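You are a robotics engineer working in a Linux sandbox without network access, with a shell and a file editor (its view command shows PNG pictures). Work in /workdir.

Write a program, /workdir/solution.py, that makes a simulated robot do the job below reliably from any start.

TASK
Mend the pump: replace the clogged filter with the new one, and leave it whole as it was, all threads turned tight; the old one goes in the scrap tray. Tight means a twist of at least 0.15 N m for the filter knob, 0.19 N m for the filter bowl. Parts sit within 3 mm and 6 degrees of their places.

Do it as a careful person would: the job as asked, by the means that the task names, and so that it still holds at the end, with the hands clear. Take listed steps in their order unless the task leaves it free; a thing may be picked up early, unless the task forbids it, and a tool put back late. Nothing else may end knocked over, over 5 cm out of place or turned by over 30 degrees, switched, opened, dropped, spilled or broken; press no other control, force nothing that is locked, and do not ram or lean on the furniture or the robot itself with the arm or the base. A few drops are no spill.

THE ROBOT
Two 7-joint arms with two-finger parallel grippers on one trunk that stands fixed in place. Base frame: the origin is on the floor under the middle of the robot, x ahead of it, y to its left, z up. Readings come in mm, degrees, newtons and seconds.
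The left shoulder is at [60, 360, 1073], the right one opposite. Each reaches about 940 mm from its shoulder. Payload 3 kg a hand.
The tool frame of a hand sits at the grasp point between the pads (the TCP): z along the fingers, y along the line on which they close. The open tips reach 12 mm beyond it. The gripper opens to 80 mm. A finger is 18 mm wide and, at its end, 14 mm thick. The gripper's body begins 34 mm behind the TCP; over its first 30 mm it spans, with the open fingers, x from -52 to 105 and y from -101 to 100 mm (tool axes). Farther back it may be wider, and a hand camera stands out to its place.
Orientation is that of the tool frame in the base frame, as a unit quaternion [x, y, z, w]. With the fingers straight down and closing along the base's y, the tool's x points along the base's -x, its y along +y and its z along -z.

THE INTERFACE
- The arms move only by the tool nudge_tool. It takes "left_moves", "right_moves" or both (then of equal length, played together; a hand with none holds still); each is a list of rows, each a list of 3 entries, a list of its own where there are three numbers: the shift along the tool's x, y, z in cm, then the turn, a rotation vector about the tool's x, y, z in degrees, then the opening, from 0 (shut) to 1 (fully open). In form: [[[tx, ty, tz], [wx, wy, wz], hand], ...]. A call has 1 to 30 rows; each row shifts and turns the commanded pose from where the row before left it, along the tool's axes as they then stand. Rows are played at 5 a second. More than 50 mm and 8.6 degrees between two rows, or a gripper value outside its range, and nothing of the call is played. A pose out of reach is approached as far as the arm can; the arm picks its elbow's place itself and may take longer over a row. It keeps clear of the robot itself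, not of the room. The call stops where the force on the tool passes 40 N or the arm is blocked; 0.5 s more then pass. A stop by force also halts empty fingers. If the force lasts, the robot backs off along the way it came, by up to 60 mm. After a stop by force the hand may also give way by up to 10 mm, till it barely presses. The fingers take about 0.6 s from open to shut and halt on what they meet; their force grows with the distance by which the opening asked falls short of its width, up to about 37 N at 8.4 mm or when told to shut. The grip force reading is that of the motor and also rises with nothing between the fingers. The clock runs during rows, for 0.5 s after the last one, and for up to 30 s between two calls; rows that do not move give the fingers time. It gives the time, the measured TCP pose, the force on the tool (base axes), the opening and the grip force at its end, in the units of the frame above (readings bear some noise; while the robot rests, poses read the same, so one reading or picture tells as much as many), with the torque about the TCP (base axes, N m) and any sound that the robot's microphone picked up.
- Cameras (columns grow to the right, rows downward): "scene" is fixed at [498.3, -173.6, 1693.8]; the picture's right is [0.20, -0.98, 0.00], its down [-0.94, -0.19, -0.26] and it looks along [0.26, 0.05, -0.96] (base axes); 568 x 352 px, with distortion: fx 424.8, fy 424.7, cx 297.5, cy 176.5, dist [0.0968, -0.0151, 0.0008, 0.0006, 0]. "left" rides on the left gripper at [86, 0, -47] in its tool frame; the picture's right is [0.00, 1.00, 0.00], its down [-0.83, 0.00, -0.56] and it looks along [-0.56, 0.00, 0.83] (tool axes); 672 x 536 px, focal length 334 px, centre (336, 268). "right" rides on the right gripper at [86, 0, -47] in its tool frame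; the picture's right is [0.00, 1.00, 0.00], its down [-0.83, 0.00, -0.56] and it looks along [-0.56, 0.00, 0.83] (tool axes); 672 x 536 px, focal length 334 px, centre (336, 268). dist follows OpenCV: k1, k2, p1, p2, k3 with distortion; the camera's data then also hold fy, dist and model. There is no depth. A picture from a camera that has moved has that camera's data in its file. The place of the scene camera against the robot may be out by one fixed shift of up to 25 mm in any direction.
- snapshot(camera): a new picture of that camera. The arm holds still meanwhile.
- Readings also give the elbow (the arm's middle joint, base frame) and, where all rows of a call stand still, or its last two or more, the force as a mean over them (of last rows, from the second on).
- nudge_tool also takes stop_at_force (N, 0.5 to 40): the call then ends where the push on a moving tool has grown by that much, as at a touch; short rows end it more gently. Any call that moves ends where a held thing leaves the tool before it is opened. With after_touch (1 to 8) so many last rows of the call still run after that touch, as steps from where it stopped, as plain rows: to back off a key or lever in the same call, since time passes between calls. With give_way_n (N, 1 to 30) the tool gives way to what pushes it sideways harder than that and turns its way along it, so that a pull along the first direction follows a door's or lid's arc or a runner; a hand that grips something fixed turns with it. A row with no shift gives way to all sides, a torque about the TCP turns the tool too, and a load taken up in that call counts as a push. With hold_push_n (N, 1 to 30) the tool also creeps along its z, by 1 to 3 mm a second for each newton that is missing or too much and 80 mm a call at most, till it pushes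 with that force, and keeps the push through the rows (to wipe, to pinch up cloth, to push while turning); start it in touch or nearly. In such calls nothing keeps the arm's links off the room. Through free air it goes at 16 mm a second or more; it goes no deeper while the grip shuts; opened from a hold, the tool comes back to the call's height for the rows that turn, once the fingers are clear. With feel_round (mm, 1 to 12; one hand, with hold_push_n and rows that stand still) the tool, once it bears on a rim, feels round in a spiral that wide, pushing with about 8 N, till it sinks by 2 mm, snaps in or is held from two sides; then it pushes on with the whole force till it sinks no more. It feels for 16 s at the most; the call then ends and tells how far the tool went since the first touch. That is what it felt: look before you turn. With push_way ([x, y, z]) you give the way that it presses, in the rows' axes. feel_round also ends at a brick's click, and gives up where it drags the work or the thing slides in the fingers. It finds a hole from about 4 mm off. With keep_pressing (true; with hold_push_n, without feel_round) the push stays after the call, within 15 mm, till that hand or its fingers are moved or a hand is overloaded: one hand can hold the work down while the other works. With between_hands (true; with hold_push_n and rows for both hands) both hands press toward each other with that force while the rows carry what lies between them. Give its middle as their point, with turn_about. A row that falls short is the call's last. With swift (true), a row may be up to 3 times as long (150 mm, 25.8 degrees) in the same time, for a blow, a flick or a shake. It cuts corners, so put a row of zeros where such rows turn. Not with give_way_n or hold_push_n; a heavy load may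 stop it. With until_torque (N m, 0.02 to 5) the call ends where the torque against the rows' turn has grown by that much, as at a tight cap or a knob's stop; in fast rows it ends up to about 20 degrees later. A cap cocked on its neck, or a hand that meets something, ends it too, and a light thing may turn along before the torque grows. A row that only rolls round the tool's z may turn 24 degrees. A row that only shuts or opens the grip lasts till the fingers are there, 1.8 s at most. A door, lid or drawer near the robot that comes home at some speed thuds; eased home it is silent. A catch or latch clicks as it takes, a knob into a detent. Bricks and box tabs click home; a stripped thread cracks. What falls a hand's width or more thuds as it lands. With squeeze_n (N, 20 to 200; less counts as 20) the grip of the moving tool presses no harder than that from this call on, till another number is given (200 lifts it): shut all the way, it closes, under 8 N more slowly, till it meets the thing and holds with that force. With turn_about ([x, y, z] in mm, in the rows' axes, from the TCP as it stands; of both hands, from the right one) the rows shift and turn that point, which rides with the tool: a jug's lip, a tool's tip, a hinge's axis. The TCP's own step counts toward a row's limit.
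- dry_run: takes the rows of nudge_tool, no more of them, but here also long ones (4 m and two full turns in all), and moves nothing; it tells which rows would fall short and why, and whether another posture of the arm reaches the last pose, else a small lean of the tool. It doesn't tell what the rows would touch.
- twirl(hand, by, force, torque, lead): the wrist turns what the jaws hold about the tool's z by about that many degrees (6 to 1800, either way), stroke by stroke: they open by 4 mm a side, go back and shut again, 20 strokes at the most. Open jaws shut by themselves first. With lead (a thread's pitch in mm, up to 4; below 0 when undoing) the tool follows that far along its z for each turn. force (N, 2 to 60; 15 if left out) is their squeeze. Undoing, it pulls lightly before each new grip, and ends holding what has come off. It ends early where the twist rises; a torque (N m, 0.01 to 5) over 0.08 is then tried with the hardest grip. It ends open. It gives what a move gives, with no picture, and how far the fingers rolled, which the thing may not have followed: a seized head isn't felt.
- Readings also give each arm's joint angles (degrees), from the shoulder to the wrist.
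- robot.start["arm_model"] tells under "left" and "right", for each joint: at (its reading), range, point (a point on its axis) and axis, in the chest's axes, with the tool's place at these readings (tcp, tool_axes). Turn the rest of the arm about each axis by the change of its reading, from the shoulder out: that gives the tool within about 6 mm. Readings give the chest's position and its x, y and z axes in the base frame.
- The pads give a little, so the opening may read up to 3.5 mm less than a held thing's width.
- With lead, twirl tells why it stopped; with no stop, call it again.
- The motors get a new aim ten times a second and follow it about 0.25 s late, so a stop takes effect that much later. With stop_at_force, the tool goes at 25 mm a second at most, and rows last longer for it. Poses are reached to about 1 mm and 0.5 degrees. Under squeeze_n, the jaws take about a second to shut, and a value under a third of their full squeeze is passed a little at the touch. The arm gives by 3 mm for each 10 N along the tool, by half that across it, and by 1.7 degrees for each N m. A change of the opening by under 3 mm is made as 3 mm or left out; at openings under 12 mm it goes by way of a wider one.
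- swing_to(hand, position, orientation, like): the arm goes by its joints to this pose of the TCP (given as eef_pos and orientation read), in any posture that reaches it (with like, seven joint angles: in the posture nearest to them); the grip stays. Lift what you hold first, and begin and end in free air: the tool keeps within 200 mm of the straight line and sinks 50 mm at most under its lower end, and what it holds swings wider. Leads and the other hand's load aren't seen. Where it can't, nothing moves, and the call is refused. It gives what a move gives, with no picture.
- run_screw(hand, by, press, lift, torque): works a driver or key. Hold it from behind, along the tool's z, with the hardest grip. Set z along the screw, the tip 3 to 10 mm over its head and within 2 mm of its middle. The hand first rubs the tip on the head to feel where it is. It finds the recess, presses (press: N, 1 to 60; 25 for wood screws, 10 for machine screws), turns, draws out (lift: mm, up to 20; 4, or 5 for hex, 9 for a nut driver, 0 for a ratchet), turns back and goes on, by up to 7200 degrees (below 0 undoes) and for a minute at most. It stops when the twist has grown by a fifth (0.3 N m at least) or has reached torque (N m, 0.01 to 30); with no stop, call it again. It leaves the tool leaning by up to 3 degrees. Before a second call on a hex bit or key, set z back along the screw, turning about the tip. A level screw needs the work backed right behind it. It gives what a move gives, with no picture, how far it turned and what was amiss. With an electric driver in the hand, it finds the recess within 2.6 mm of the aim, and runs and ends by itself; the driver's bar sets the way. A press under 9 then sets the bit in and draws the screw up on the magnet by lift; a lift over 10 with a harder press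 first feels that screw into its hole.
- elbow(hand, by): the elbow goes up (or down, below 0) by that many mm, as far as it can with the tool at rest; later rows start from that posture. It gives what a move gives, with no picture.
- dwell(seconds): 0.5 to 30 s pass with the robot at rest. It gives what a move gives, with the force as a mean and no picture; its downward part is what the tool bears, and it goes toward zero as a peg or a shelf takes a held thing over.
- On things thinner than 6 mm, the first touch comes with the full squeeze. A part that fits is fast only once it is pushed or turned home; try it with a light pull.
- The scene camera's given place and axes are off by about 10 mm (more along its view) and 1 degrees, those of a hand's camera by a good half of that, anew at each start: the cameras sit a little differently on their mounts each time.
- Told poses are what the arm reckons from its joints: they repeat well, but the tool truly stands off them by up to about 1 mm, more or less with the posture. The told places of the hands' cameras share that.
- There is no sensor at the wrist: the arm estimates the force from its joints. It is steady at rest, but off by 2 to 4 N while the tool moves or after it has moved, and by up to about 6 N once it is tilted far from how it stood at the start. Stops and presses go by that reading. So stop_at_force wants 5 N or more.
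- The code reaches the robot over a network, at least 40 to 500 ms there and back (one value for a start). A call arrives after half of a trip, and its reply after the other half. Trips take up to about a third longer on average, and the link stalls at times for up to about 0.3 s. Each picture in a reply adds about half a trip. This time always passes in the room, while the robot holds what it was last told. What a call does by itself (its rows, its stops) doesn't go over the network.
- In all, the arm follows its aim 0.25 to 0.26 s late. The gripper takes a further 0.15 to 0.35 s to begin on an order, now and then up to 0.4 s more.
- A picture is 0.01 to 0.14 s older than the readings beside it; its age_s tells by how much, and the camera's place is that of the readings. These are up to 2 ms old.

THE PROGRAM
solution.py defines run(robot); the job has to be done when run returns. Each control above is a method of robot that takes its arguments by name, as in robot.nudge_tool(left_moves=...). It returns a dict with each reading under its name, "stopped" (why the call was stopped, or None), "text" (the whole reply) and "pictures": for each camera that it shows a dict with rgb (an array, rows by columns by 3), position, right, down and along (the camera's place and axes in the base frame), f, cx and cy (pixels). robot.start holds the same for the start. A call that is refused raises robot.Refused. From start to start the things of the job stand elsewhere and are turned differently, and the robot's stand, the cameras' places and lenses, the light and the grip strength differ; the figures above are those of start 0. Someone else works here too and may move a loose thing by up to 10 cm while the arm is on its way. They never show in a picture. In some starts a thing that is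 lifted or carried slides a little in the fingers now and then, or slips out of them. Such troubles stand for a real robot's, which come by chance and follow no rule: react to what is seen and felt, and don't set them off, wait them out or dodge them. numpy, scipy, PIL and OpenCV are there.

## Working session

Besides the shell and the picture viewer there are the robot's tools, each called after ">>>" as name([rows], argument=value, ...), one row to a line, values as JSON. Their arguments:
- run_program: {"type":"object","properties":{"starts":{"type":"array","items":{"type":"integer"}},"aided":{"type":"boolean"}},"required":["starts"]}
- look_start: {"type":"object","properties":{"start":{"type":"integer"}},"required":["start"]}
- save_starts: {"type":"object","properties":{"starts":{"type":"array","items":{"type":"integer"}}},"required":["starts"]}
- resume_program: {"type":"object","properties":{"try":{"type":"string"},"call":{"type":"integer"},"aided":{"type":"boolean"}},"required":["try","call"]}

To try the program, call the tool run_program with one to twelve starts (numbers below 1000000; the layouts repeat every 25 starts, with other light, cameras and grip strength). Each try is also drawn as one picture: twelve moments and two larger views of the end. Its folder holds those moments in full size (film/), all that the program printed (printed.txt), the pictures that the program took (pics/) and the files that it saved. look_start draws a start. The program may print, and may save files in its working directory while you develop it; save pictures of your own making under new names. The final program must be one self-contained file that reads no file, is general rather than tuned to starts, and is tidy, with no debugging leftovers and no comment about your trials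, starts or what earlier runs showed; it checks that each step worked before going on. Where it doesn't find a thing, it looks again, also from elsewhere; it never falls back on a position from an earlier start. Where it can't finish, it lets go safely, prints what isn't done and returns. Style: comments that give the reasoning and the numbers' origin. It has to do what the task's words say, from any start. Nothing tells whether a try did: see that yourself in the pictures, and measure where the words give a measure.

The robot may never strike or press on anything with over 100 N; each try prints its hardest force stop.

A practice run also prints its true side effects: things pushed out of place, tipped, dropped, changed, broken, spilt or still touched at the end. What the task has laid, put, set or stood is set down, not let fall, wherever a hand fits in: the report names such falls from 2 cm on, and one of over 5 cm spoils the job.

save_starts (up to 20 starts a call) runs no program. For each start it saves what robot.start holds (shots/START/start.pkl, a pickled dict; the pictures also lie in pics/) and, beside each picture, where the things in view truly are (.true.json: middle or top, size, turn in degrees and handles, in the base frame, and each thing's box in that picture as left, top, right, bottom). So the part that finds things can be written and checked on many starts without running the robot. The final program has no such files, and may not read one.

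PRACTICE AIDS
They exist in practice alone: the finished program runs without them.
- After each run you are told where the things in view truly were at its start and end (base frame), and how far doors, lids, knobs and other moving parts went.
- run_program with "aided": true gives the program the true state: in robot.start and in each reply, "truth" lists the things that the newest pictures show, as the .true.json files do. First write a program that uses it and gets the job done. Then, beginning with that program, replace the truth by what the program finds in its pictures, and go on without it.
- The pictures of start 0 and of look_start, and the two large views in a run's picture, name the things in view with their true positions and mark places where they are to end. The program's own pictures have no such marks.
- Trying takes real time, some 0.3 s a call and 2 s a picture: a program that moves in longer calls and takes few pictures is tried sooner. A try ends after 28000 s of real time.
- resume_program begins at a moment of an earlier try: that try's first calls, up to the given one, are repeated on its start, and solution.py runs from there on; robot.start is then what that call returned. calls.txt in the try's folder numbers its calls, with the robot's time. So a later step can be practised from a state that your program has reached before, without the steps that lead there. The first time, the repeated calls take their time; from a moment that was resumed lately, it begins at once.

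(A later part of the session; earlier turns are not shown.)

```bash
cd /workdir && cat dev/p4_job.py
```

```text
# ---------------------------------------------------------------- the job

# Places over the right arm's work area from which its camera takes in the table.
OUTLOOKS = [np.array(p, float) for p in ((590, -190, 1060), (560, -480, 1060), (560, 40, 1060), (700, -330, 1060))]
LEFT_REST = np.array([430.0, 380.0, 1100.0])  # in front of its own shoulder, out of the right arm's way
TRAVEL = 190.0  # height of the empty TCP over the table: 37 of air between fingertips and bowl
CARRY = 142.0  # height of a carried part's lowest point at the stem: 13 over the knob
SKIM = 55.0  # and elsewhere: 11 over a filter that stands in a tray, the tallest loose thing but the bowl
YAWS = (-85.0, 222.0)  # what the wrist's last joint allows
LEANS = (-25.0, 60.0)  # what the table allows at a low grip before camera or palm touch it
SURE, LIKELY = 0.75, 0.55  # support of a contour: parts reach 0.8 to 1, chance likenesses about 0.4
TRIES = 6


def lying(pose):
    return abs(pose.axis[2]) < 0.7


def cloud(part, pose):
    """Points all over a part's round side."""
    across = unit(np.cross(pose.axis, [0.6, 0.8, 0.1]))
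    ring = turn(np.outer(np.arange(0, 360, 20), pose.axis)) @ across * part.radius
    return np.concatenate([pose.middle + ring + z * pose.axis for z in np.linspace(-0.5, 0.5, 9) * part.height])


def depth(part, axis):
    """How far a part's lowest point lies under its middle."""
    return abs(axis[2]) * part.height / 2 + np.hypot(*axis[:2]) * part.radius


def slant(held):
    """The lean of the hand at which a held part (its pose in the tool frame) is upright."""
    return np.degrees(np.arctan2(held.axis[0], -held.axis[2]))


def holding(held, middle, yaw, lean):
    """The stance that brings a held part's middle to that place."""
    return Stance(middle - facing(yaw, lean) @ held.middle, yaw, lean)


def in_hand(pose, stance):
    """A part's pose in the tool frame once the jaws have shut and centred it."""
    tool = facing(stance.yaw, stance.lean)
    return Pose((pose.middle - stance.tcp) @ tool * [1, 0, 1], unit(pose.axis @ tool * [1, 0, 1]))


def lean_to_set_down(held):
    """Upright if the hand can lean that far, or to within 22 degrees: the parts only topple
    beyond 35. Otherwise on its side, from where the next grip can stand it up."""
    wanted = (slant(held) + 110) % 360 - 110
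    if not LEANS[0] - 22 <= wanted <= LEANS[1] + 22:
        wanted -= 90 * np.sign(wanted)
    return float(np.clip(wanted, *LEANS))


class Job:
    def __init__(self, robot):
        self.robot, self.arm = robot, Arm(robot, "right")
        self.foot = self.heading = self.tray = None  # of the pump's stem, its case, and the scrap tray
        self.overviews = []
        self.places = {}  # where each part was last seen or left
        self.part = self.held = None  # what is in the hand, and its pose in the tool frame
        self.failed_grips = []  # yaws that did not work for the part now wanted
        self.clutter = []  # points at which the hand met something unforeseen

    # ------------------------------------------------------------ getting about

    def height(self, over_table):
        return self.foot[2] + over_table

    def safe_height(self, lean):
        """The height of the TCP at which the hand and its load clear everything on the table."""
        if self.part is None:
            return self.height(TRAVEL - FINGERTIP + hand_drop(lean))
        tool = facing(0.0, lean)
        load = depth(self.part, tool @ self.held.axis) - (tool @ self.held.middle)[2]
        return self.height(CARRY + max(load, hand_drop(lean)))

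    def lowest_height(self, stance, points):
        """How low the hand and its load can come down at a stance with 13 to spare."""
        load = cloud(self.part, self.held)
        boxes = [*hand_boxes(self.arm.width), (load.min(0), load.max(0))]
        top = z = self.safe_height(stance.lean)
        while z > top - CARRY + SKIM and clearance(at_height(stance, z - 6), boxes, points) > 13:
            z -= 6
        return z

    def rise(self):
        here = self.arm.stance
        if here.tcp[2] < self.safe_height(here.lean) - 3:
            self.arm.go(at_height(here, self.safe_height(here.lean)), stride=20)
        self.check_grip()

    def over(self, goal):
        """Go to a clear height above a stance (or to the stance itself, if that is higher).
        A part is carried no higher than the things on the way ask for: one that falls far can
        bounce off the table."""
        if self.part is None:
            self.rise()
            self.arm.go(at_height(goal, max(goal.tcp[2], self.safe_height(goal.lean))))
            return
        start, points = self.arm.stance, self.obstacles()
        count = int(max(apart(start.tcp, goal.tcp) / 15, np.hypot(goal.yaw - start.yaw, goal.lean - start.lean) / 7))
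        way = [between(start, goal, share) for share in np.linspace(0, 1, count + 2)]
        heights = maximum_filter1d([self.lowest_height(stance, points) for stance in way], 3)  # corners get cut
        way = list(map(at_height, way, heights))
        self.arm.go(at_height(goal, max(goal.tcp[2], heights[-1])), stride=22, via=way[:-1])
        self.check_grip()

    def obstacles(self, but=None):
        """Points on everything tall that the hand has to keep clear of."""
        x, y, z = np.mgrid[-PUMP_SHORT:PUMP_LONG:19j, -PUMP_SHORT:PUMP_SHORT:12j, 0:1:7j].reshape(3, -1, 1)
        case = x * level(self.heading) + y * level(self.heading + 90) + z * np.where(x > 55, GAUGE_TOP, PUMP_TOP) * UP
        flange = grid(74 * UP, 30, 7.5)
        stem = np.outer(np.linspace(74, STUD_TOP, 8), UP)
        points = [self.foot + np.concatenate([case, flange, stem]), np.reshape(self.clutter, (-1, 3))]
        if self.tray is not None:
            points += [np.linspace(a, b, 20) + SCRAP_RIM * UP for a, b in zip(self.tray, np.roll(self.tray, 1, 0))]
        points += [cloud(part, pose) for part, pose in self.places.items() if part not in (but, self.part)]
        return np.concatenate(points)

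    def first_in_reach(self, choices):
        """Of (cost, stance, ...) choices, the cheapest that the arm reaches with 5 to spare."""
        for _, stance, *rest in sorted(choices, key=lambda choice: choice[0]):
            # The wrist's flange, 207 behind the TCP, never gets 830 from the shoulder: no need to ask.
            wrist = stance.tcp - 207 * facing(stance.yaw, stance.lean)[:, 2]
            if np.linalg.norm(wrist - SHOULDER) < 830:
                if self.arm.reaches(shifted(stance, 5 * unit(stance.tcp - SHOULDER))):
                    return stance, *rest
        raise Mishap("there is no clear way for the hand to get there")

    # ------------------------------------------------------------ the pump

    def find_pump(self):
        """Find the stem, the height of the table, and how the camera really sits on the hand."""
        self.overviews = []
        for outlook in OUTLOOKS:
            self.arm.go(Stance(outlook, 0.0, 0.0))
            self.overviews.append(self.arm.look())
            ahead = [Pose(np.r_[outlook[:2] + [100, 0], z], UP) for z in range(640, 860, 25)]  # any usual table
            found = hunt(self.overviews[-1], WHOLE_STEM, ahead, 330, rise=12)
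            if found and found[0][0] > 0.7:
                break
        else:
            raise Mishap("the pump is not to be seen")
        self.foot = found[0][1].middle
        views = self.overviews[-1:]

        # Seen from four sides, a wrong place of the camera turns with the hand while the stem
        # stays put; that sets the two apart. Only the height needs a touch.
        seen = []
        for yaw in (190.0, 100.0, -70.0, 0.0):
            self.over(Stance(self.foot + (TRAVEL + 10) * UP, yaw, 0.0))
            view = self.arm.look()
            found = hunt(view, WHOLE_STEM, [Pose(self.foot + z * UP, UP) for z in (-10, 10)], 35, rise=8, count=2)
            if found and found[0][0] > LIKELY:
                seen.append((view, found[0][1].middle))
        if len(seen) < 3:
            raise Mishap("the pump's stem is not to be made out")
        terms = np.vstack([np.c_[np.eye(3)[:, :2], -view.told_axes] for view, _ in seen])
        solved = np.linalg.lstsq(terms, np.concatenate([at - self.foot * UP for _, at in seen]), rcond=None)[0]
        self.foot[:2] = solved[:2]
        table = self.feel_top(BOWL, 25.0) - BOWL.seat - BOWL.height / 2
        self.arm.mount[:3] += solved[2:] + seen[0][0].told_axes.T @ UP * (table - self.foot[2])
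        self.foot[2] = table

        # A hand camera sits off by some 5 mm and half a degree. The far view is added last, as
        # its edges only come within reach once the turn of the camera is roughly known.
        near = [view for view, _ in seen]
        for some in (near, near + views):
            pose = fit(some, WHOLE_STEM, Pose(self.foot, UP), play((2, 2, 0)), mount_play=np.repeat([5.0, 0.5], 3))
            self.foot = pose.middle
        if np.median([support(view, WHOLE_STEM, pose) for view in near]) < 0.65:
            self.arm.mount[:] = 0
            raise Mishap("the views of the pump do not agree")
        self.places = {part: Pose(self.foot + part.seat * UP, UP) for part in (BOWL, KNOB, OLD)}
        self.survey(self.overviews)

    def survey(self, views=()):
        """Take stock from above: the lie of the pump and the scrap tray, and the free table."""
        self.overviews = list(views)
        for outlook in OUTLOOKS[len(views):2]:
            self.over(Stance(outlook, 0.0, 0.0))
            self.overviews.append(self.arm.look())
        central = min(self.overviews, key=lambda view: apart(view.tcp, self.foot))
        self.heading = pump_heading(central, self.foot)
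        self.note_tray(central)

    def note_tray(self, view):
        rim = scrap_rim(view, self.foot[2])
        if rim is not None:
            self.tray = rim
        return rim is not None

    def note_stem(self, view, reach):
        """Update the stem from its flange, the one piece that shows whatever is on it."""
        for quality, pose in hunt(view, FLANGE, [Pose(self.foot, UP)], reach, rise=0.3):
            ring = pose.middle + PUMP_TOP * UP + 38 * unit(grid(0, 1, 0.25) + 1e-3 * (view.eye - pose.middle) * [1, 1, 0])
            on_white = np.median(blueness(view.colours(view.project(ring)))) > -0.45
            if quality > 0.8 and on_white:
                shift = (pose.middle - self.foot) * [1, 1, 0]
                self.places = {part: Pose(at.middle + shift, at.axis) if self.mounted(part, at) else at
                               for part, at in self.places.items()}
                self.foot = self.foot + shift
                return True
        return False

    def visit_stem(self, yaw=0.0):
        """Hover right over the stem, wherever it now stands, and give the view from there."""
        before = self.foot
        for attempt in range(TRIES):
            self.over(Stance(self.foot, yaw, 0.0))
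            view = self.arm.look()
            if not (self.note_stem(view, 10) or self.note_stem(view, 140)):
                self.over(Stance(OUTLOOKS[attempt % len(OUTLOOKS)], 0.0, 0.0))
                self.note_stem(self.arm.look(), 300)
            elif apart(self.foot, before) > 25:
                before = self.foot
                self.survey()
            elif apart(self.foot, self.arm.tcp) < 8:
                return view
        raise Mishap("the pump's stem is not to be seen")

    def mounted(self, part, pose):
        """Whether a part sits on the stem, home or not."""
        return apart(pose.middle, self.foot) < 8 and pose.axis[2] > 0.97 and pose.middle[2] > self.height(part.seat - 5)

    def on_stem(self, view, part):
        """The pose of a part on the stem, or None if the view does not show it there. It may be
        home, rest on its thread, or have fallen back askew, which has to fit clearly better."""
        shape, guesses = part.mounted_shape, []
        for rise, leeway, handicap in ((0, play((0.4, 0.4, 2)), 0), (THREAD_LENGTH, play((0.4, 0.4, 2)), 0),
                                       (THREAD_LENGTH + 2, play((2.5, 2.5, 2), (4, 4, 0)), 0.15)):
            pose = settle(view, shape, Pose(self.foot + (part.seat + rise) * UP, UP), leeway)
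            guesses.append((support(view, shape, pose) - handicap, pose))
        quality, pose = max(guesses, key=lambda guess: guess[0])
        return pose if quality > LIKELY and tinted(view, part, pose) else None

    def feel_top(self, part, margin):
        """The height of the top of a part on the stem, by a light touch of the shut fingers."""
        expected = self.height(part.seat + part.height / 2 + FINGERTIP)
        self.over(Stance(self.foot, 0.0, 0.0))
        self.arm.jaws(0)
        self.arm.go(Stance(np.r_[self.foot[:2], expected + margin], 0.0, 0.0), within=1.0, stride=15)
        touched = self.arm.feel(-2 * margin * UP)
        top = self.arm.tcp[2] - FINGERTIP
        self.arm.opening = 80.0
        self.arm.go(shifted(self.arm.stance, 15 * UP), stride=5)
        self.rise()
        if not touched:
            raise Mishap(f"the {part.name} is not to be felt on the pump")
        return top

    # ------------------------------------------------------------ finding loose parts

    def pick_out(self, view, part, around, reach):
        """The pose of a loose part in a view, or None. It may stand or lie on the table, in a
        tray or on the pump; the rarer and costlier ways are only tried if need be."""
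        ends = [UP, -UP] if part.thread else [UP]
        sides = [level(heading) for heading in range(0, 360 if part.thread else 180, 15)]
        best = (LIKELY, None)
        for floor, (axes, tilt) in product((TRAY_FLOOR / 2, PUMP_TOP), ((ends, STILL), (sides, (2, 2, 5)))):
            lies = [Pose(np.r_[around[:2], self.height(floor + depth(part, axis))], axis) for axis in axes]
            for quality, pose in hunt(view, part.shape, lies, reach, tilt, rise=1.5, count=5):
                if quality > best[0] and self.on_case(pose.middle) == (floor == PUMP_TOP) and tinted(view, part, pose):
                    best = (quality, pose)
            if best[0] > SURE:
                break
        return best[1]

    def on_case(self, point):
        along, across = (point - self.foot) @ level(self.heading), (point - self.foot) @ level(self.heading + 90)
        return -PUMP_SHORT < along < PUMP_LONG and abs(across) < PUMP_SHORT

    def find(self, part):
        """Look for a part where it was last, then from the side, then all over the table."""
        last = self.places.pop(part, None)
        stations = [Stance(outlook, yaw, 0.0) for yaw in (0.0, 150.0) for outlook in OUTLOOKS]
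        if last is not None:
            if apart(last.middle, self.foot) < 60:
                pose = self.on_stem(self.visit_stem(), part)
                if pose:
                    return self.places.setdefault(part, pose)
            spot = SHOULDER + unit((last.middle - SHOULDER) * [1, 1, 0]) * min(apart(last.middle, SHOULDER), 740)
< truncated lines 286-367 >
...."""
        tool, shape = self.arm.tool, self.part.shape
        known = Pose(self.arm.tcp + tool @ self.held.middle, tool @ self.held.axis)
        still, slid = (settle(view, shape, known, play(shift, tilt, tool))
                       for shift, tilt in (((0.5, 0.3, 0.4), (0.5, 0.7, 0)), ((3, 0.3, 3), (0.5, 5, 0))))
        best = slid if support(view, shape, slid) > max(support(view, shape, still) + 0.1, LIKELY) else still
        self.held = Pose((best.middle - self.arm.tcp) @ tool, best.axis @ tool)

    def held_pose(self):
        return Pose(self.arm.tcp + self.arm.tool @ self.held.middle, self.arm.tool @ self.held.axis)

    def let_go(self):
        """Open the jaws by 9 a side, and note where the part is left if there was one."""
        if self.part is not None:
            self.places[self.part], self.part = self.held_pose(), None
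        self.arm.jaws(min(80.0, self.arm.width + 18))

    def landing(self, middle, floor, yaw, lean):
        """The stance at which the held part meets a level floor at that place, or gets as near
        to it as the hand's own corners allow."""
        low = depth(self.part, facing(yaw, lean) @ self.held.axis)
        stance = holding(self.held, np.r_[middle[:2], floor + low], yaw, lean)
        return at_height(stance, max(stance.tcp[2], floor + hand_drop(lean) + 3))

    def set_down(self, stance):
        """Lower the held part until it touches, let go, and draw back along the fingers."""
        self.over(stance)
        self.arm.go(shifted(stance, 35 * UP), stride=25)
        self.check_grip()
        spare = np.clip(stance.tcp[2] - self.height(hand_drop(stance.lean) + 3), 0, 10)
        touched = self.arm.feel((stance.tcp[2] - spare - self.arm.tcp[2]) * UP, spare + 3)
        if self.arm.tcp[2] > stance.tcp[2] + 10 or spare > 6 and not touched:
            self.clutter.append(self.held_pose().middle)
            raise Mishap(f"the place for the {self.part.name} is not as it looked")
        self.let_go()
        self.arm.go(shifted(self.arm.stance, -40 * self.arm.tool[:, 2]), stride=12)

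    def park(self):
        """Stand the held part on free table near the pump. Above all the place is to be far in
        from the edge, as a part that slips out can tumble a hand's length."""
        lean, work_area = lean_to_set_down(self.held), np.r_[SHOULDER[:2] + [550, 0], self.foot[2]]
        spots = grid(work_area, 480, 6)
        bare = bare_table(self.overviews, spots)
        taken, table = spots[~bare], largest_patch(spots[bare], 6)
        others = [pose for part, pose in self.places.items() if part is not self.part]
        points, boxes, choices = self.obstacles(), hand_boxes(80.0), []
        for spot in grid(work_area, 300, 20):
            free = min(apart(taken, spot).min(), apart(points, spot).min() - 25)
            if free > 40 and 430 < apart(spot, SHOULDER) < 720:
                crowding = sum(max(0, 140 - apart(spot, pose.middle)) for pose in others)  # 140 leaves the palm free
                cost = apart(spot, self.foot) / 2 + 2 * crowding - 2 * min(inside(table, spot), 190) - min(free, 70)
                # Leaning far, the arm only reaches with the hand's back to one side.
                for rank, yaw in enumerate((0.0, 90.0, -70.0, 180.0) if lean < 20 else (90.0, -70.0, 130.0)):
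                    stance = self.landing(spot, self.foot[2], yaw, lean)
                    if clearance(stance, boxes, points) > 25:
                        choices.append((cost + 20 * rank, stance))
        self.set_down(*self.first_in_reach(choices))

    def fetch(self, part, pose):
        """Get a loose part upright into the hand; one that lies takes a second or third grip."""
        for _ in range(TRIES):
            self.pick_up(part, pose)
            if abs(slant(self.held)) < 8:
                return
            self.park()
            pose = self.find(part)
        raise Mishap(f"the {part.name} will not stand")

    # ------------------------------------------------------------ work on the stem

    def straddle(self, part, yaw=0.0):
        """Grip a part on the stem exactly on the stem's axis: turning about any other line
        would drag the pump along. Gives how far the part stands over its seat."""
        pose = self.on_stem(self.visit_stem(yaw), part)
        if pose is None:
            raise Mishap(f"the {part.name} is not on the pump")
        self.places[part] = pose
        middle = np.r_[self.foot[:2], pose.middle[2]]
        self.arm.opening = min(80.0, 2 * part.radius + 22)
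        self.arm.go(Stance(middle + (part.height / 2 + 20) * UP, yaw, 0.0), within=1.0, stride=15)
        self.take(part, pose, Stance(middle + part.grip * UP, yaw, 0.0))
        return pose.middle[2] - self.height(part.seat)

    def twirl(self, way):
        """A minute of strokes on (way 1) or off (-1) the thread; gives why they ended early.
        The squeeze is light, so that the pads slip before the pump is turned."""
        part, self.part = self.part, None
        stopped = self.arm.call("twirl", hand=self.arm.side, by=1800 * way, force=18, lead=way * part.thread.pitch,
                                **({"torque": part.thread.tight} if way > 0 else {}))
        if "come off" in stopped:
            self.arm.jaws(0)
            self.part = part
        else:
            self.arm.jaws(min(80.0, 2 * part.radius + 18))
        return stopped

    def draw_off(self):
        """Lift the held part off the stem; False, with the jaws open, if it is still fast.
        The pull is watched, as the pump is light enough to come up with it."""
        if self.arm.feel(12 * UP):
            self.let_go()
            return False
        self.rise()
        return True

    def unscrew(self, part):
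        """Undo a part and lift it off."""
        for _ in range(TRIES):
            above = self.straddle(part)
            if above > THREAD_LENGTH - 1:
                if self.draw_off():
                    return
                self.straddle(part)
            elif above < 1.5:
                self.arm.roll(-40)  # a tight thread wants the hardest grip until it is slack
            if "come off" in self.twirl(-1) and self.draw_off():
                return
        raise Mishap(f"the {part.name} does not come off")

    def line_up(self):
        """Bring the held part upright over the stem, with both seen in one picture."""
        for _ in range(TRIES):
            stance = holding(self.held, self.foot + (CARRY + self.part.height / 2) * UP, 0.0, slant(self.held))
            if apart(self.arm.tcp, stance.tcp) > 10:
                self.over(stance)
            self.arm.go(stance, within=1.0)
            self.check_grip()
            view = self.arm.look()
            self.note_held(view)
            if not self.note_stem(view, 10):
                self.visit_stem()
            elif apart(self.held_pose().middle, self.foot) < 3 and abs(slant(self.held) - stance.lean) < 3:
                return
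        raise Mishap(f"the {self.part.name} cannot be lined up")

    def lower_onto_stem(self):
        """Lower the held part onto the stem as far as it goes by itself, and let go."""
        self.line_up()
        part, lean = self.part, slant(self.held)
        rest = part.seat + (THREAD_LENGTH if part.thread else 0)
        # The knob would fall off the stud's tip, 4 over its rest; the others are caught by then.
        leeway = 2.0 if part is KNOB else 5.0
        self.arm.go(holding(self.held, self.foot + (CARRY - 6 + part.height / 2) * UP, 0.0, lean), within=0.5)
        self.arm.feel(holding(self.held, self.foot + (rest - 8) * UP, 0.0, lean).tcp - self.arm.tcp, 8 + leeway)
        for _ in range(2):
            if self.held_pose().middle[2] > self.height(rest + leeway):
                self.arm.play([(STILL, STILL)] * 3, hold_push_n=8, feel_round=4)
        self.check_grip()
        if self.held_pose().middle[2] < self.height(rest + leeway):
            self.let_go()
        elif self.draw_off():
            raise Mishap(f"the {part.name} does not go onto the stem")

    def screw_home(self, part):
        """Run a part down its thread until the twist rises and a touch finds it at its seat.
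        One that gets no lower has caught askew or not at all, and is taken off for a new start."""
        above = np.inf
        for _ in range(TRIES):
            self.straddle(part)
            twist_rose = self.twirl(1)
            before, above = above, self.feel_top(part, 15.0) - self.height(part.seat + part.height / 2)
            if twist_rose and above < 1.0:
                return
            if above > max(1.0, before - 0.5):
                self.unscrew(part)
                break
        raise Mishap(f"the {part.name} does not run down its thread")

    def tighten(self, part):
        """Turn in small steps until the twist, read at rest, is twice what the task asks. That
        covers the error of the reading and is half of what would turn the whole pump."""
        self.straddle(part, yaw=120.0)  # from here the wrist has half a turn to go
        twists, twist = [0.0, 0.0], 0.0
        while len(twists) < 30 and twist < 2 * part.thread.tight:
            self.arm.roll(part.thread.stride)
            twists.append(self.arm.read("torque")[2])
            twist = max(twist, np.mean(twists[-3:]))
        self.let_go()
        self.rise()
        if twist < 1.6 * part.thread.tight:  # a weak grip may slip a little short of the aim
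            raise Mishap(f"the {part.name} does not get tight")
        print(f"The {part.name} took a twist of {twist:.2f} N m.")

    # ------------------------------------------------------------ the steps

    def take_off(self, part):
        """Take a threaded part off and stand it aside. One that has fallen clear stays where it
        is until it is needed."""
        pose = self.find(part)
        if self.mounted(part, pose):
            self.unscrew(part)
        elif apart(pose.middle, self.foot) < 150:
            self.pick_up(part, pose)
        else:
            return
        self.park()

    def find_tray(self):
        """Look at the scrap tray, first from near where it was last, and give that view."""
        stations = [Stance(outlook, yaw, 0.0) for yaw in (0.0, 60.0) for outlook in OUTLOOKS]
        if self.tray is not None:
            way = (self.tray.mean(0) - SHOULDER) * [1, 1, 0]
            near = Stance(SHOULDER + unit(way) * min(np.linalg.norm(way) - 90, 730), heading_of(way), 0.0)
            stations.insert(0, at_height(near, self.height(TRAVEL + 20)))
        for station in stations:
            self.over(station)
            view = self.arm.look()
            if self.note_tray(view):
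                return view
        raise Mishap("the scrap tray is not to be seen")

    def scrap(self):
        """Set the clogged filter down well inside the scrap tray, and see that it is there."""
        self.find_tray()
        pose = self.find(OLD)
        if inside(self.tray, pose.middle) > 10:
            return
        if not self.mounted(OLD, pose):
            self.pick_up(OLD, pose)
        else:
            self.straddle(OLD)
            if not self.draw_off():
                raise Mishap("the clogged filter is stuck")
        outward = heading_of(self.tray.mean(0) - SHOULDER)
        points, boxes, choices = self.obstacles(), hand_boxes(2 * OLD.radius + 18), []
        # The tray is at the end of the arm's reach; leaning the fingers outward adds to that.
        ways = (outward, -1), (outward + 180, 1), (outward - 30, -1)
        for spot, (yaw, sign), lean in product(grid(self.tray.mean(0), 45, 15), ways, range(0, 50, 10)):
            stance = self.landing(spot, self.height(TRAY_FLOOR), yaw, sign * lean)
            gap, margin = clearance(stance, boxes, points), inside(self.tray, spot)
            if gap > 5 and margin > 38 and yaw < YAWS[1]:
                choices.append((lean + abs(yaw) / 20 - margin / 2 - min(gap, 15), stance))
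        self.set_down(*self.first_in_reach(choices))
        pose = self.pick_out(self.find_tray(), OLD, self.tray.mean(0), 100)
        if pose is None or inside(self.tray, pose.middle) < 10:
            raise Mishap("the clogged filter is not to be seen in the tray")
        self.places[OLD] = pose

    def put_on(self, part):
        pose = self.find(part)
        if not self.mounted(part, pose):
            self.fetch(part, pose)
            self.lower_onto_stem()
        if part.thread:
            self.screw_home(part)
            self.tighten(part)
        pose = self.on_stem(self.visit_stem(), part)
        if pose is None or pose.middle[2] > self.height(part.seat + 2.5):
            raise Mishap(f"the {part.name} is not in its seat")

    def recover(self):
        """After a mishap: note where a lost part fell, put down one still held, and get clear."""
        self.arm.call("dwell", seconds=1.5)  # what fell has to come to rest
        if self.part is None or self.lost_grip():
            self.let_go()
        elif apart(self.arm.tcp, self.foot) > 15 or self.draw_off():
            self.park()
        if self.foot is not None:
            self.rise()

    def attempt(self, what, step, *arguments):
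        for again in range(TRIES):
            try:
                if again:
                    self.recover()
                step(*arguments)
                return True
            except (Mishap, self.robot.Refused) as trouble:
                print(f"Trying to {what}: {trouble}.")
        return False

    def let_go_here(self):
        """The last resort for a part that could not be parked: stand it on what lies below."""
        if self.part is not None and not self.lost_grip():
            self.arm.feel((self.height(hand_drop(self.arm.stance.lean) + 3) - self.arm.tcp[2]) * UP)
        self.let_go()
        self.rise()

    def withdraw(self):
        self.over(Stance(OUTLOOKS[0], 0.0, 0.0))


def run(robot):
    job = Job(robot)
    steps = [("move the left arm aside", Arm(robot, "left").go, Stance(LEFT_REST, 0.0, 0.0), 20.0),
             ("find the pump", job.find_pump),
             ("find the new filter", job.find, NEW),
             ("take the bowl off", job.take_off, BOWL),
             ("take the knob off", job.take_off, KNOB),
             ("put the clogged filter in the scrap tray", job.scrap),
             ("put the new filter on", job.put_on, NEW),
             ("screw the knob on tight", job.put_on, KNOB),
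             ("screw the bowl on tight", job.put_on, BOWL),
             ("take the hand away", job.withdraw)]
    for number, step in enumerate(steps):
        if not job.attempt(*step):
            for last_resort in (job.recover, job.let_go_here):
                with suppress(Mishap, robot.Refused):
                    last_resort()
            print("Not done: " + "; ".join(what for what, *_ in steps[number:]) + ".")
            return
    print("Done: the filter is changed, and knob and bowl are tight.")
```

```bash
cd /workdir && sed -n 280,372p dev/p4_job.py
```

```text
        if last is not None:
            if apart(last.middle, self.foot) < 60:
                pose = self.on_stem(self.visit_stem(), part)
                if pose:
                    return self.places.setdefault(part, pose)
            spot = SHOULDER + unit((last.middle - SHOULDER) * [1, 1, 0]) * min(apart(last.middle, SHOULDER), 740)
            stations[:0] = [Stance(np.r_[spot[:2], self.height(TRAVEL + z)], yaw, 0.0) for z, yaw in ((10, 0.0), (50, 160.0))]
        for station in stations:
            self.over(station)
            pose = self.pick_out(self.arm.look(), part, station.tcp + 40 * level(station.yaw), 330)
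            if pose:
                return self.places.setdefault(part, pose)
        if last is not None:
            self.places[part] = last
        raise Mishap(f"the {part.name} is not to be seen")

    # ------------------------------------------------------------ gripping and setting down

    def grips(self, part, pose):
        """All clear ways to take a loose part, as (cost, stance, pose with its axis toward the
        end that will be up). The pads always close on the round side."""
        points, boxes = self.obstacles(but=part), hand_boxes(2 * part.radius + 24)
        floor = max(pose.middle[2] - depth(part, pose.axis), self.foot[2])
        yaws = heading_of(pose.axis) + np.arange(-180, 361, 180) if lying(pose) else np.arange(-75, 215, 15)
        for yaw, lean in product(yaws[(yaws > YAWS[0]) & (yaws < YAWS[1])], (0.0, -12.0, -22.0, 15.0, 30.0, 45.0)):
            # A filter has no top of its own: its end toward the camera is the one that can be raised.
            axis = pose.axis if part.thread else pose.axis * np.sign(pose.axis @ (-level(yaw) if lying(pose) else UP))
            tcp = pose.middle + (part.grip * axis + 6 * UP if lying(pose) else part.grip * UP)
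            stance = at_height(Stance(tcp, float(yaw), lean), max(tcp[2], floor + 2.5 + hand_drop(lean)))
            gap = clearance(stance, boxes, points)
            if gap > 2 and stance.tcp[2] < tcp[2] + 4:
                held = in_hand(Pose(pose.middle, axis), stance)
                awry = 0 if part is OLD else abs((slant(held) - lean_to_set_down(held) + 180) % 360 - 180)
                failures = sum(abs(yaw - failed) < 20 for failed in self.failed_grips)
                cost = awry + abs(lean) / 2 + abs(yaw) / 50 + 2 * max(0, 12 - gap) + 40 * failures
                yield cost, stance, Pose(pose.middle, axis)

    def look_closely(self, part, pose):
        """A loose part's exact pose from just above, or None if it is no longer there. Only
        from so near can the knob's two ends be told apart for sure."""
        view, leeway = self.arm.look(), play((3, 3, 1), (2, 2, 5) if lying(pose) else STILL)
        ends = [pose.axis, -pose.axis] if part.thread else [pose.axis]
        fits = [settle(view, part.shape, Pose(pose.middle, axis), leeway) for axis in ends]
        best = max(fits, key=lambda guess: support(view, part.shape, guess))
        return best if support(view, part.shape, best) > LIKELY and tinted(view, part, best) else None

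    def pick_up(self, part, pose):
        """Come down over a loose part and take it, once two looks in a row agree on its pose."""
        self.arm.opening = min(80.0, 2 * part.radius + 24)
        for _ in range(TRIES):
            stance, pose = self.first_in_reach(self.grips(part, pose))
            self.over(shifted(stance, 50 * UP))
            self.arm.go(shifted(stance, 50 * UP), stride=25)
            now = self.look_closely(part, pose)
            if now and apart(now.middle, pose.middle) < 4 and angle(now.axis, pose.axis) < 10:
                break
            pose = now or self.find(part)
        else:
            raise Mishap(f"the {part.name} does not keep still")
        self.places[part] = now
        self.failed_grips.append(stance.yaw)
        stance = shifted(stance, now.middle - pose.middle)
        stance = at_height(stance, max(stance.tcp[2], self.height(2.5 + hand_drop(stance.lean))))
        self.arm.go(shifted(stance, 40 * UP), within=1.0)
        self.take(part, now, stance)
        self.failed_grips = []

    def take(self, part, pose, stance):
        """Feel down round a part to the given stance and shut the jaws on it."""
        if not self.arm.feel(stance.tcp - self.arm.tcp, 2.5):
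            self.arm.go(stance, within=0.7)
        elif self.arm.tcp[2] > stance.tcp[2] + 2.5:
            raise Mishap(f"the fingers came down on something at the {part.name}")
        self.arm.jaws(0)
        if not -4.5 < self.arm.width - 2 * part.radius < 3:  # the pads give by up to 3.5
            raise Mishap(f"the fingers did not shut on the {part.name}")
        self.part, self.held = part, in_hand(pose, self.arm.stance)

    def lost_grip(self):
        return self.part is not None and self.arm.width < self.part.radius / 2

    def check_grip(self):
        if self.lost_grip():
            raise Mishap(f"the {self.part.name} is no longer in the fingers")

    def note_held(self, view):
        """Follow a slide in the fingers. One view tells little about a shift along its own line
        of sight, so the known pose is kept unless another fits clearly better."""
        tool, shape = self.arm.tool, self.part.shape
        known = Pose(self.arm.tcp + tool @ self.held.middle, tool @ self.held.axis)
        still, slid = (settle(view, shape, known, play(shift, tilt, tool))
                       for shift, tilt in (((0.5, 0.3, 0.4), (0.5, 0.7, 0)), ((3, 0.3, 3), (0.5, 5, 0))))
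        best = slid if support(view, shape, slid) > max(support(view, shape, still) + 0.1, LIKELY) else still
```

```bash
cd /workdir && cat dev/p2_vis.py
```

```text
# ---------------------------------------------------------------- geometry

def unit(v):
    v = np.asarray(v, float)
    return v / np.maximum(np.linalg.norm(v, axis=-1, keepdims=True), 1e-9)


def dot(a, b):
    return np.sum(a * b, axis=-1)


def turn(rotvec):
    return Rotation.from_rotvec(rotvec, degrees=True).as_matrix()


def angle(a, b):
    return np.degrees(np.arccos(np.clip(dot(unit(a), unit(b)), -1, 1)))


def apart(a, b):
    """Distance as seen from above."""
    return np.linalg.norm(np.asarray(a)[..., :2] - np.asarray(b)[..., :2], axis=-1)


def level(heading):
    return np.array([np.cos(np.radians(heading)), np.sin(np.radians(heading)), 0.0])


def heading_of(way):
    return np.degrees(np.arctan2(way[1], way[0]))


def inside(outline, point):
    """How far a point lies inside an outline as seen from above; below 0 if it lies outside."""
    return cv2.pointPolygonTest(outline[:, :2].astype(np.float32), tuple(map(float, point[:2])), True)


def largest_patch(points, spacing):
    """The convex outline of the largest connected patch among these points of a grid."""
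    corner = points[:, :2].min(0)
    cells = np.round((points[:, :2] - corner) / spacing).astype(int)
    mask = np.zeros(cells.max(0)[::-1] + 1, np.uint8)
    mask[cells[:, 1], cells[:, 0]] = 1
    patch = max(cv2.findContours(mask, cv2.RETR_EXTERNAL, cv2.CHAIN_APPROX_SIMPLE)[0], key=cv2.contourArea)
    return corner + spacing * cv2.convexHull(patch)[:, 0]


def grid(around, reach, spacing):
    """A level disc of points."""
    ticks = np.arange(-reach, reach + 0.01, spacing)
    points = np.stack(np.meshgrid(ticks, ticks, [0.0]), axis=-1).reshape(-1, 3)
    return around + points[np.linalg.norm(points, axis=1) <= reach]


def moved(pose, by):
    """The pose(s) after a shift (by[:3]) and a turn about the middle (by[3:])."""
    return Pose(pose.middle + by[..., :3], turn(by[..., 3:]) @ pose.axis)


def play(shift, tilt=(0, 0, 0), frame=np.eye(3)):
    """How far a pose is likely to be off along and about the axes of a frame."""
    return np.kron(np.eye(2), frame) * np.r_[shift, tilt]


# ---------------------------------------------------------------- seeing

# A finger as two blocks, each by its corners: half width, distance from the pad's face, tool z.
FINGER = [[(10, -1, 13), (10, 15, 13), (10, -1, -11), (10, 18, -11)],
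          [(10, 3, -10), (10, 20, 0), (13, 12, -45), (13, 38, -45)]]


class View:
    """One picture of a hand's camera. mount (a shift and a turn in the camera's axes) corrects
    the told place of the camera; all views share it, so that refining it improves them all."""

    def __init__(self, picture, mount, tcp, tool, width):
        self.rgb = picture["rgb"].astype(np.float32)
        self.told_eye = np.array(picture["position"], float)
        axes = np.array([picture[k] for k in ("right", "down", "along")]).T
        self.told_axes = Rotation.from_matrix(axes).as_matrix()
        self.focal, self.centre = picture["f"], np.array([picture["cx"], picture["cy"]])
        self.mount, self.tcp, self.tool, self.width = mount, tcp, tool, width
        self.blurred = {}
        self.fingers = np.zeros(self.rgb.shape[:2], np.uint8)
        for side in (-1, 1):
            for block in FINGER:
                corners = np.array([[s * x, side * (width / 2 + y), z] for x, y, z in block for s in (-1, 1)])
                hull = cv2.convexHull(self.project(tcp + corners @ tool.T).astype(np.int32))
                cv2.fillConvexPoly(self.fingers, hull, 1)

    @property
    def eye(self):
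        return self.told_eye + self.told_axes @ self.mount[:3]

    @property
    def axes(self):
        return self.told_axes @ turn(self.mount[3:])

    def project(self, points):
        q = (points - self.eye) @ self.axes
        return self.centre + self.focal * q[..., :2] / np.maximum(q[..., 2:], 1.0)

    def onto(self, pixels, height):
        """Where the rays through these pixels meet a level plane."""
        rays = np.c_[(pixels - self.centre) / self.focal, np.ones(len(pixels))] @ self.axes.T
        return self.eye + rays * (height - self.eye[2]) / np.minimum(rays[:, 2:], -0.01)

    def scale(self, points):
        """Pixels per mm at these points."""
        return self.focal / np.maximum((points - self.eye) @ self.axes[:, 2], 30.0)

    def shows(self, points):
        """Which points lie in the picture and not behind a finger. The camera sits midway
        between the pads, so they cannot hide what lies between their planes."""
        pixels = self.project(points)
        inside = np.clip(pixels, 4, np.array(self.fingers.shape[::-1]) - 5)
        between = abs((points - self.tcp) @ self.tool[:, 1]) < self.width / 2 + 2
        hidden = self.fingers[inside[..., 1].astype(int), inside[..., 0].astype(int)] > 0
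        return (inside == pixels).all(-1) & (between | ~hidden)

    def colours(self, pixels, blur=0.8):
        blur = round(float(blur), 1)
        if blur not in self.blurred:
            self.blurred[blur] = cv2.GaussianBlur(self.rgb, (0, 0), blur)
        flat = pixels.reshape(-1, 2).astype(np.float32)
        block = np.pad(flat, ((0, -len(flat) % 1000), (0, 0))).reshape(-1, 1000, 2)  # remap wants an image
        found = cv2.remap(self.blurred[blur], block, None, cv2.INTER_LINEAR, borderMode=cv2.BORDER_REPLICATE)
        return found.reshape(-1, 3)[:len(flat)].reshape(*pixels.shape[:-1], 3)


def contour(shape, poses, eye):
    """Points on the edges that a shape shows to the eye, for one pose or many; with each the
    edge's direction, the direction out of the surface it bounds, and whether it is visible.

    low, high: the arc of that end which belongs to the outline; side: the two straight
    edges; lip: where the facing end meets the side; bore: the hole in the facing end;
    through: the far rim of a ring's hole, as seen through the ring."""
    middle, axis = np.broadcast_arrays(np.atleast_2d(poses.middle), np.atleast_2d(poses.axis))
    height = dot(eye - middle, axis)[:, None]
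    across = eye - middle - height * axis
    away = np.linalg.norm(across, axis=1)[:, None]
    axis, toward = axis[:, None], unit(across + 1e-6)[:, None]
    beside = np.cross(axis, toward)
    pieces = []
    for c in shape:
        t = (np.arange(c.count) + 0.5) / c.count * 2 - 1
        graze = np.arccos(np.minimum(c.radius / np.maximum(away, 1e-6), 1))
        near, far = graze * t, np.pi + (np.pi - graze) * t
        from_top = height > (c.low + c.high) / 2
        end, end_shown = np.where(from_top, c.high, c.low), (height > c.high + 3) | (height < c.low - 3)
        around, z, lean, shown = {
            "low": (np.where(height < c.low, far, near), c.low, -1, True),
            "high": (np.where(height > c.high, far, near), c.high, 1, True),
            "side": (graze * np.sign(t), c.low + abs(t) * (c.high - c.low), 0, away > 1.2 * c.radius),
            "lip": (near, end, np.where(from_top, -1, 1), end_shown),
            "bore": (np.pi * t, end, 0, end_shown),
            "through": (np.pi + 1.2 * t, c.low + c.high - end, 0, abs(height - end) > 0.5 * away),
        }[c.kind]
        around, z, lean, shown = (np.broadcast_to(a, near.shape)[..., None] for a in (around, z, lean, shown))
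        radial = np.cos(around) * toward + np.sin(around) * beside
        along = np.broadcast_to(axis, radial.shape) if c.kind == "side" else np.cross(axis, radial)
        pieces.append((middle[:, None] + c.radius * radial + z * axis, along, radial + lean * axis, shown[..., 0]))
    return [np.concatenate(same, axis=1) for same in zip(*pieces)]


def drawn(view, shape, poses):
    """The contour in a picture: points, their pixels, outward normals, visibility and keys."""
    points, along, outward, shown = contour(shape, poses, view.eye)
    pixels = view.project(points)
    normals = unit(view.project(points + 0.2 * along) - pixels)[..., ::-1] * [1, -1]
    normals *= np.sign(dot(normals, view.project(points + 0.2 * outward) - pixels))[..., None]
    keys = np.concatenate([np.tile(c.key, (c.count, 1)) for c in shape])
    return points, pixels, normals, shown & view.shows(points), keys


def contrast(inner, outer, keys):
    """The step in colour that a key asks for, as a share of the brightness there. The 25 grey
    levels added keep grain in dark places from counting as edges."""
    step = np.where(keys.any(-1), dot(inner - outer, keys), np.sqrt(np.mean((inner - outer) ** 2, axis=-1)))
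    return step / ((inner + outer).mean(-1) / 2 + 25)


def match(view, shape, poses, slack):
    """For many poses, how well the picture bears them out (1 at best), forgiving slack mm."""
    points, pixels, normals, shown, keys = drawn(view, shape, poses)
    gap = 1 + slack * view.scale(points)[..., None]
    inner, outer = (view.colours(pixels + s * gap * normals, np.median(gap) / 2) for s in (-1, 1))
    votes = np.clip(contrast(inner, outer, keys) / 0.25, -0.5, 1) * shown
    return votes.sum(1) / np.maximum(shown.sum(1), 0.7 * len(keys))


def edges(view, shape, pose, reach):
    """For each visible contour point, the strongest fitting edge within reach pixels of it:
    the point, the edge's place (to a fraction of a pixel), its normal and its weight."""
    points, pixels, normals, shown, keys = drawn(view, shape, pose)
    points, pixels, normals, keys = points[shown], pixels[shown], normals[shown], keys[shown[0]]
    if not len(points):
        return points, pixels, normals, np.zeros(0)
    offsets = np.arange(-reach - 1.5, reach + 1.6, 0.5)
    line = pixels[:, None] + offsets[:, None] * normals[:, None]
    profile = sum(view.colours(line + k * normals[:, None, ::-1] * [1, -1]) for k in (-1, 0, 1)) / 3
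    rise, offsets = contrast(profile[:, :-4], profile[:, 4:], keys[:, None]), offsets[3:-3]
    peaks = np.where((rise[:, 1:-1] >= rise[:, :-2]) & (rise[:, 1:-1] > rise[:, 2:]), rise[:, 1:-1], 0)
    each, best = np.arange(len(points)), (peaks * np.exp(-0.5 * (offsets / reach) ** 2)).argmax(1)
    a, b, c = (rise[each, best + k] for k in range(3))
    offset = offsets[best] + 0.25 * np.clip((a - c) / np.minimum(a - 2 * b + c, -1e-6), -1, 1)
    return points, pixels + offset[:, None] * normals, normals, np.clip((peaks[each, best] - 0.03) / 0.08, 0, 1)


def support(view, shape, pose):
    """The share of a contour that has a clear edge right on it (within 1.2 px or 0.7 mm)."""
    points, found, normals, weight = edges(view, shape, pose, 3)
    close = abs(dot(view.project(points) - found, normals)) < max(1.2, 0.7 * view.scale(pose.middle))
    return np.sum(weight * close) / max(len(points), 0.7 * sum(c.count for c in shape))


def fit(views, shape, pose, leeway, start=np.zeros(6), mount_play=np.zeros(6)):
    """Lay the contour on the edges in all views by least squares. The pose may move as far as
    its leeway makes likely; given a mount_play, the camera's mount is refined with it."""
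    mount, free = views[0].mount, np.flatnonzero(mount_play)
    x = np.r_[start, mount[free] / mount_play[free]]

    def misses(x, seen, at):
        mount[free] = x[6:] * mount_play[free]
        by = leeway @ x[:6]
        out = []
        for view, (points, found, normals, weight) in zip(views, seen):
            points = pose.middle + by[:3] + (points - pose.middle - at[:3]) @ turn(at[3:]) @ turn(by[3:]).T
            off = dot(view.project(points) - found, normals)
            out.append(weight * off / (1 + off ** 2) ** 0.25)  # stray edges count less than squared
        return np.concatenate(out + [x])

    for reach in (4, 2.5, 2):
        at = leeway @ x[:6]
        seen = [edges(view, shape, moved(pose, at), reach) for view in views]
        x = least_squares(misses, x, args=(seen, at), method="lm", max_nfev=150).x
        mount[free] = x[6:] * mount_play[free]
    return moved(pose, leeway @ x[:6])


def settle(view, shape, pose, leeway):
    """From a rough pose to the exact one: ever narrower clouds of guesses, then the fit."""
    cloud = np.random.default_rng(0).uniform(-1, 1, (400, 6)) * leeway.any(0)
    best = np.zeros(6)
    for width in (2.0, 1.0, 0.5, 0.2):
        guesses = best + width * cloud
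        scores = match(view, shape, moved(pose, guesses @ leeway.T), 0.2 * width * abs(leeway[:3]).max())
        best = guesses[(scores - 0.003 * dot(guesses, guesses)).argmax()]
    return fit([view], shape, pose, leeway, best)


def hunt(view, shape, lies, reach, tilt=(0, 0, 0), rise=0.5, count=4):
    """Search level discs of that reach round the poses in lies. Gives the most promising
    places, each settled, as (support, pose) with the best first."""
    spacing = max(c.radius for c in shape) / 4
    sparse = tuple(c._replace(count=c.count // 4) for c in shape)
    scored = []
    for lie in lies:
        middles = grid(lie.middle, reach, spacing)
        middles = middles[view.shows(middles)]
        for some in np.array_split(middles, len(middles) // 5000 + 1) if len(middles) else []:
            scores = match(view, sparse, Pose(some, lie.axis), 0.6 * spacing)
            some = some[np.argsort(-scores)[:40]]
            scores = match(view, shape, Pose(some, lie.axis), 0.5 * spacing)
            scored += [(score, Pose(middle, lie.axis)) for score, middle in zip(scores, some)]
    chosen = []
    for _, pose in sorted(scored, key=lambda s: -s[0]):
        if all(np.linalg.norm(pose.middle - p.middle) > 2 * spacing or angle(pose.axis, p.axis) > 40 for p in chosen):
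            chosen.append(pose)
            if len(chosen) == count:
                break
    poses = [settle(view, shape, pose, play((spacing / 2, spacing / 2, rise), tilt)) for pose in chosen]
    return sorted(((support(view, shape, pose), pose) for pose in poses), key=lambda s: -s[0])


def blueness(colours):
    """log(blue / red): hardly changed by shade, and it sets the parts apart from each other."""
    return np.log((colours[..., 2] + 6) / (colours[..., 0] + 6))


def tinted(view, part, pose):
    """Whether the colour of the part's body is right; the two filters differ in nothing else."""
    body = pose.middle + np.random.default_rng(0).uniform(-0.45, 0.45, (60, 3)) * part.radius
    return part.blueness[0] < np.median(blueness(view.colours(view.project(body)))) < part.blueness[1]


def pump_heading(view, foot):
    """The way from the stem to the pump's middle: where the top's rectangle is palest."""
    x, y = np.meshgrid(np.linspace(40, PUMP_LONG - 5, 12), np.linspace(5 - PUMP_SHORT, PUMP_SHORT - 5, 12))

    def paleness(heading):
        top = foot + PUMP_TOP * UP + x[..., None] * level(heading) + y[..., None] * level(heading + 90)
        return np.mean(view.colours(view.project(top)).min(-1) * view.shows(top))

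    return max(range(0, 360, 2), key=paleness)


def scrap_rim(view, table):
    """The corners of the red tray, or None unless all of it is in view."""
    smooth = cv2.GaussianBlur(view.rgb, (0, 0), 1.2)
    red = (smooth[..., 0] > 2.1 * smooth[..., 1:].max(-1) + 5).astype(np.uint8)
    red = cv2.morphologyEx(red, cv2.MORPH_OPEN, np.ones((3, 3), np.uint8))
    blobs = cv2.findContours(red, cv2.RETR_EXTERNAL, cv2.CHAIN_APPROX_NONE)[0]
    for blob in sorted(blobs, key=cv2.contourArea, reverse=True)[:2]:
        rim = view.onto(blob[:, 0], table + SCRAP_RIM - 4)  # the outline is partly rim, partly wall
        box = cv2.minAreaRect(rim[:, :2].astype(np.float32))
        if np.allclose(sorted(box[1]), SCRAP_SIZE, atol=30):
            return np.c_[cv2.boxPoints(box), np.full(4, table)]
    return None


def bare_table(views, points):
    """Which points of the table's plane show, in some view, nothing but the table's top: its
    prevailing hue, no deep dark (that is the floor) and no sharp edge (that is some thing)."""
    bare = np.zeros(len(points), bool)
    for view in views:
        pixels, shown = view.project(points), view.shows(points)
        if shown.any():
            colour = np.log(view.colours(pixels, 2.0) + 6)
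            sharp = abs(np.log(view.colours(pixels, 1.0) + 6) - np.log(view.colours(pixels, 3.0) + 6)).max(-1)
            off = colour - np.median(colour[shown], axis=0)
            bare |= shown & (np.ptp(off, axis=1) < 0.35) & (off[:, 0] > -0.8) & (sharp < 0.1)
    return bare
```

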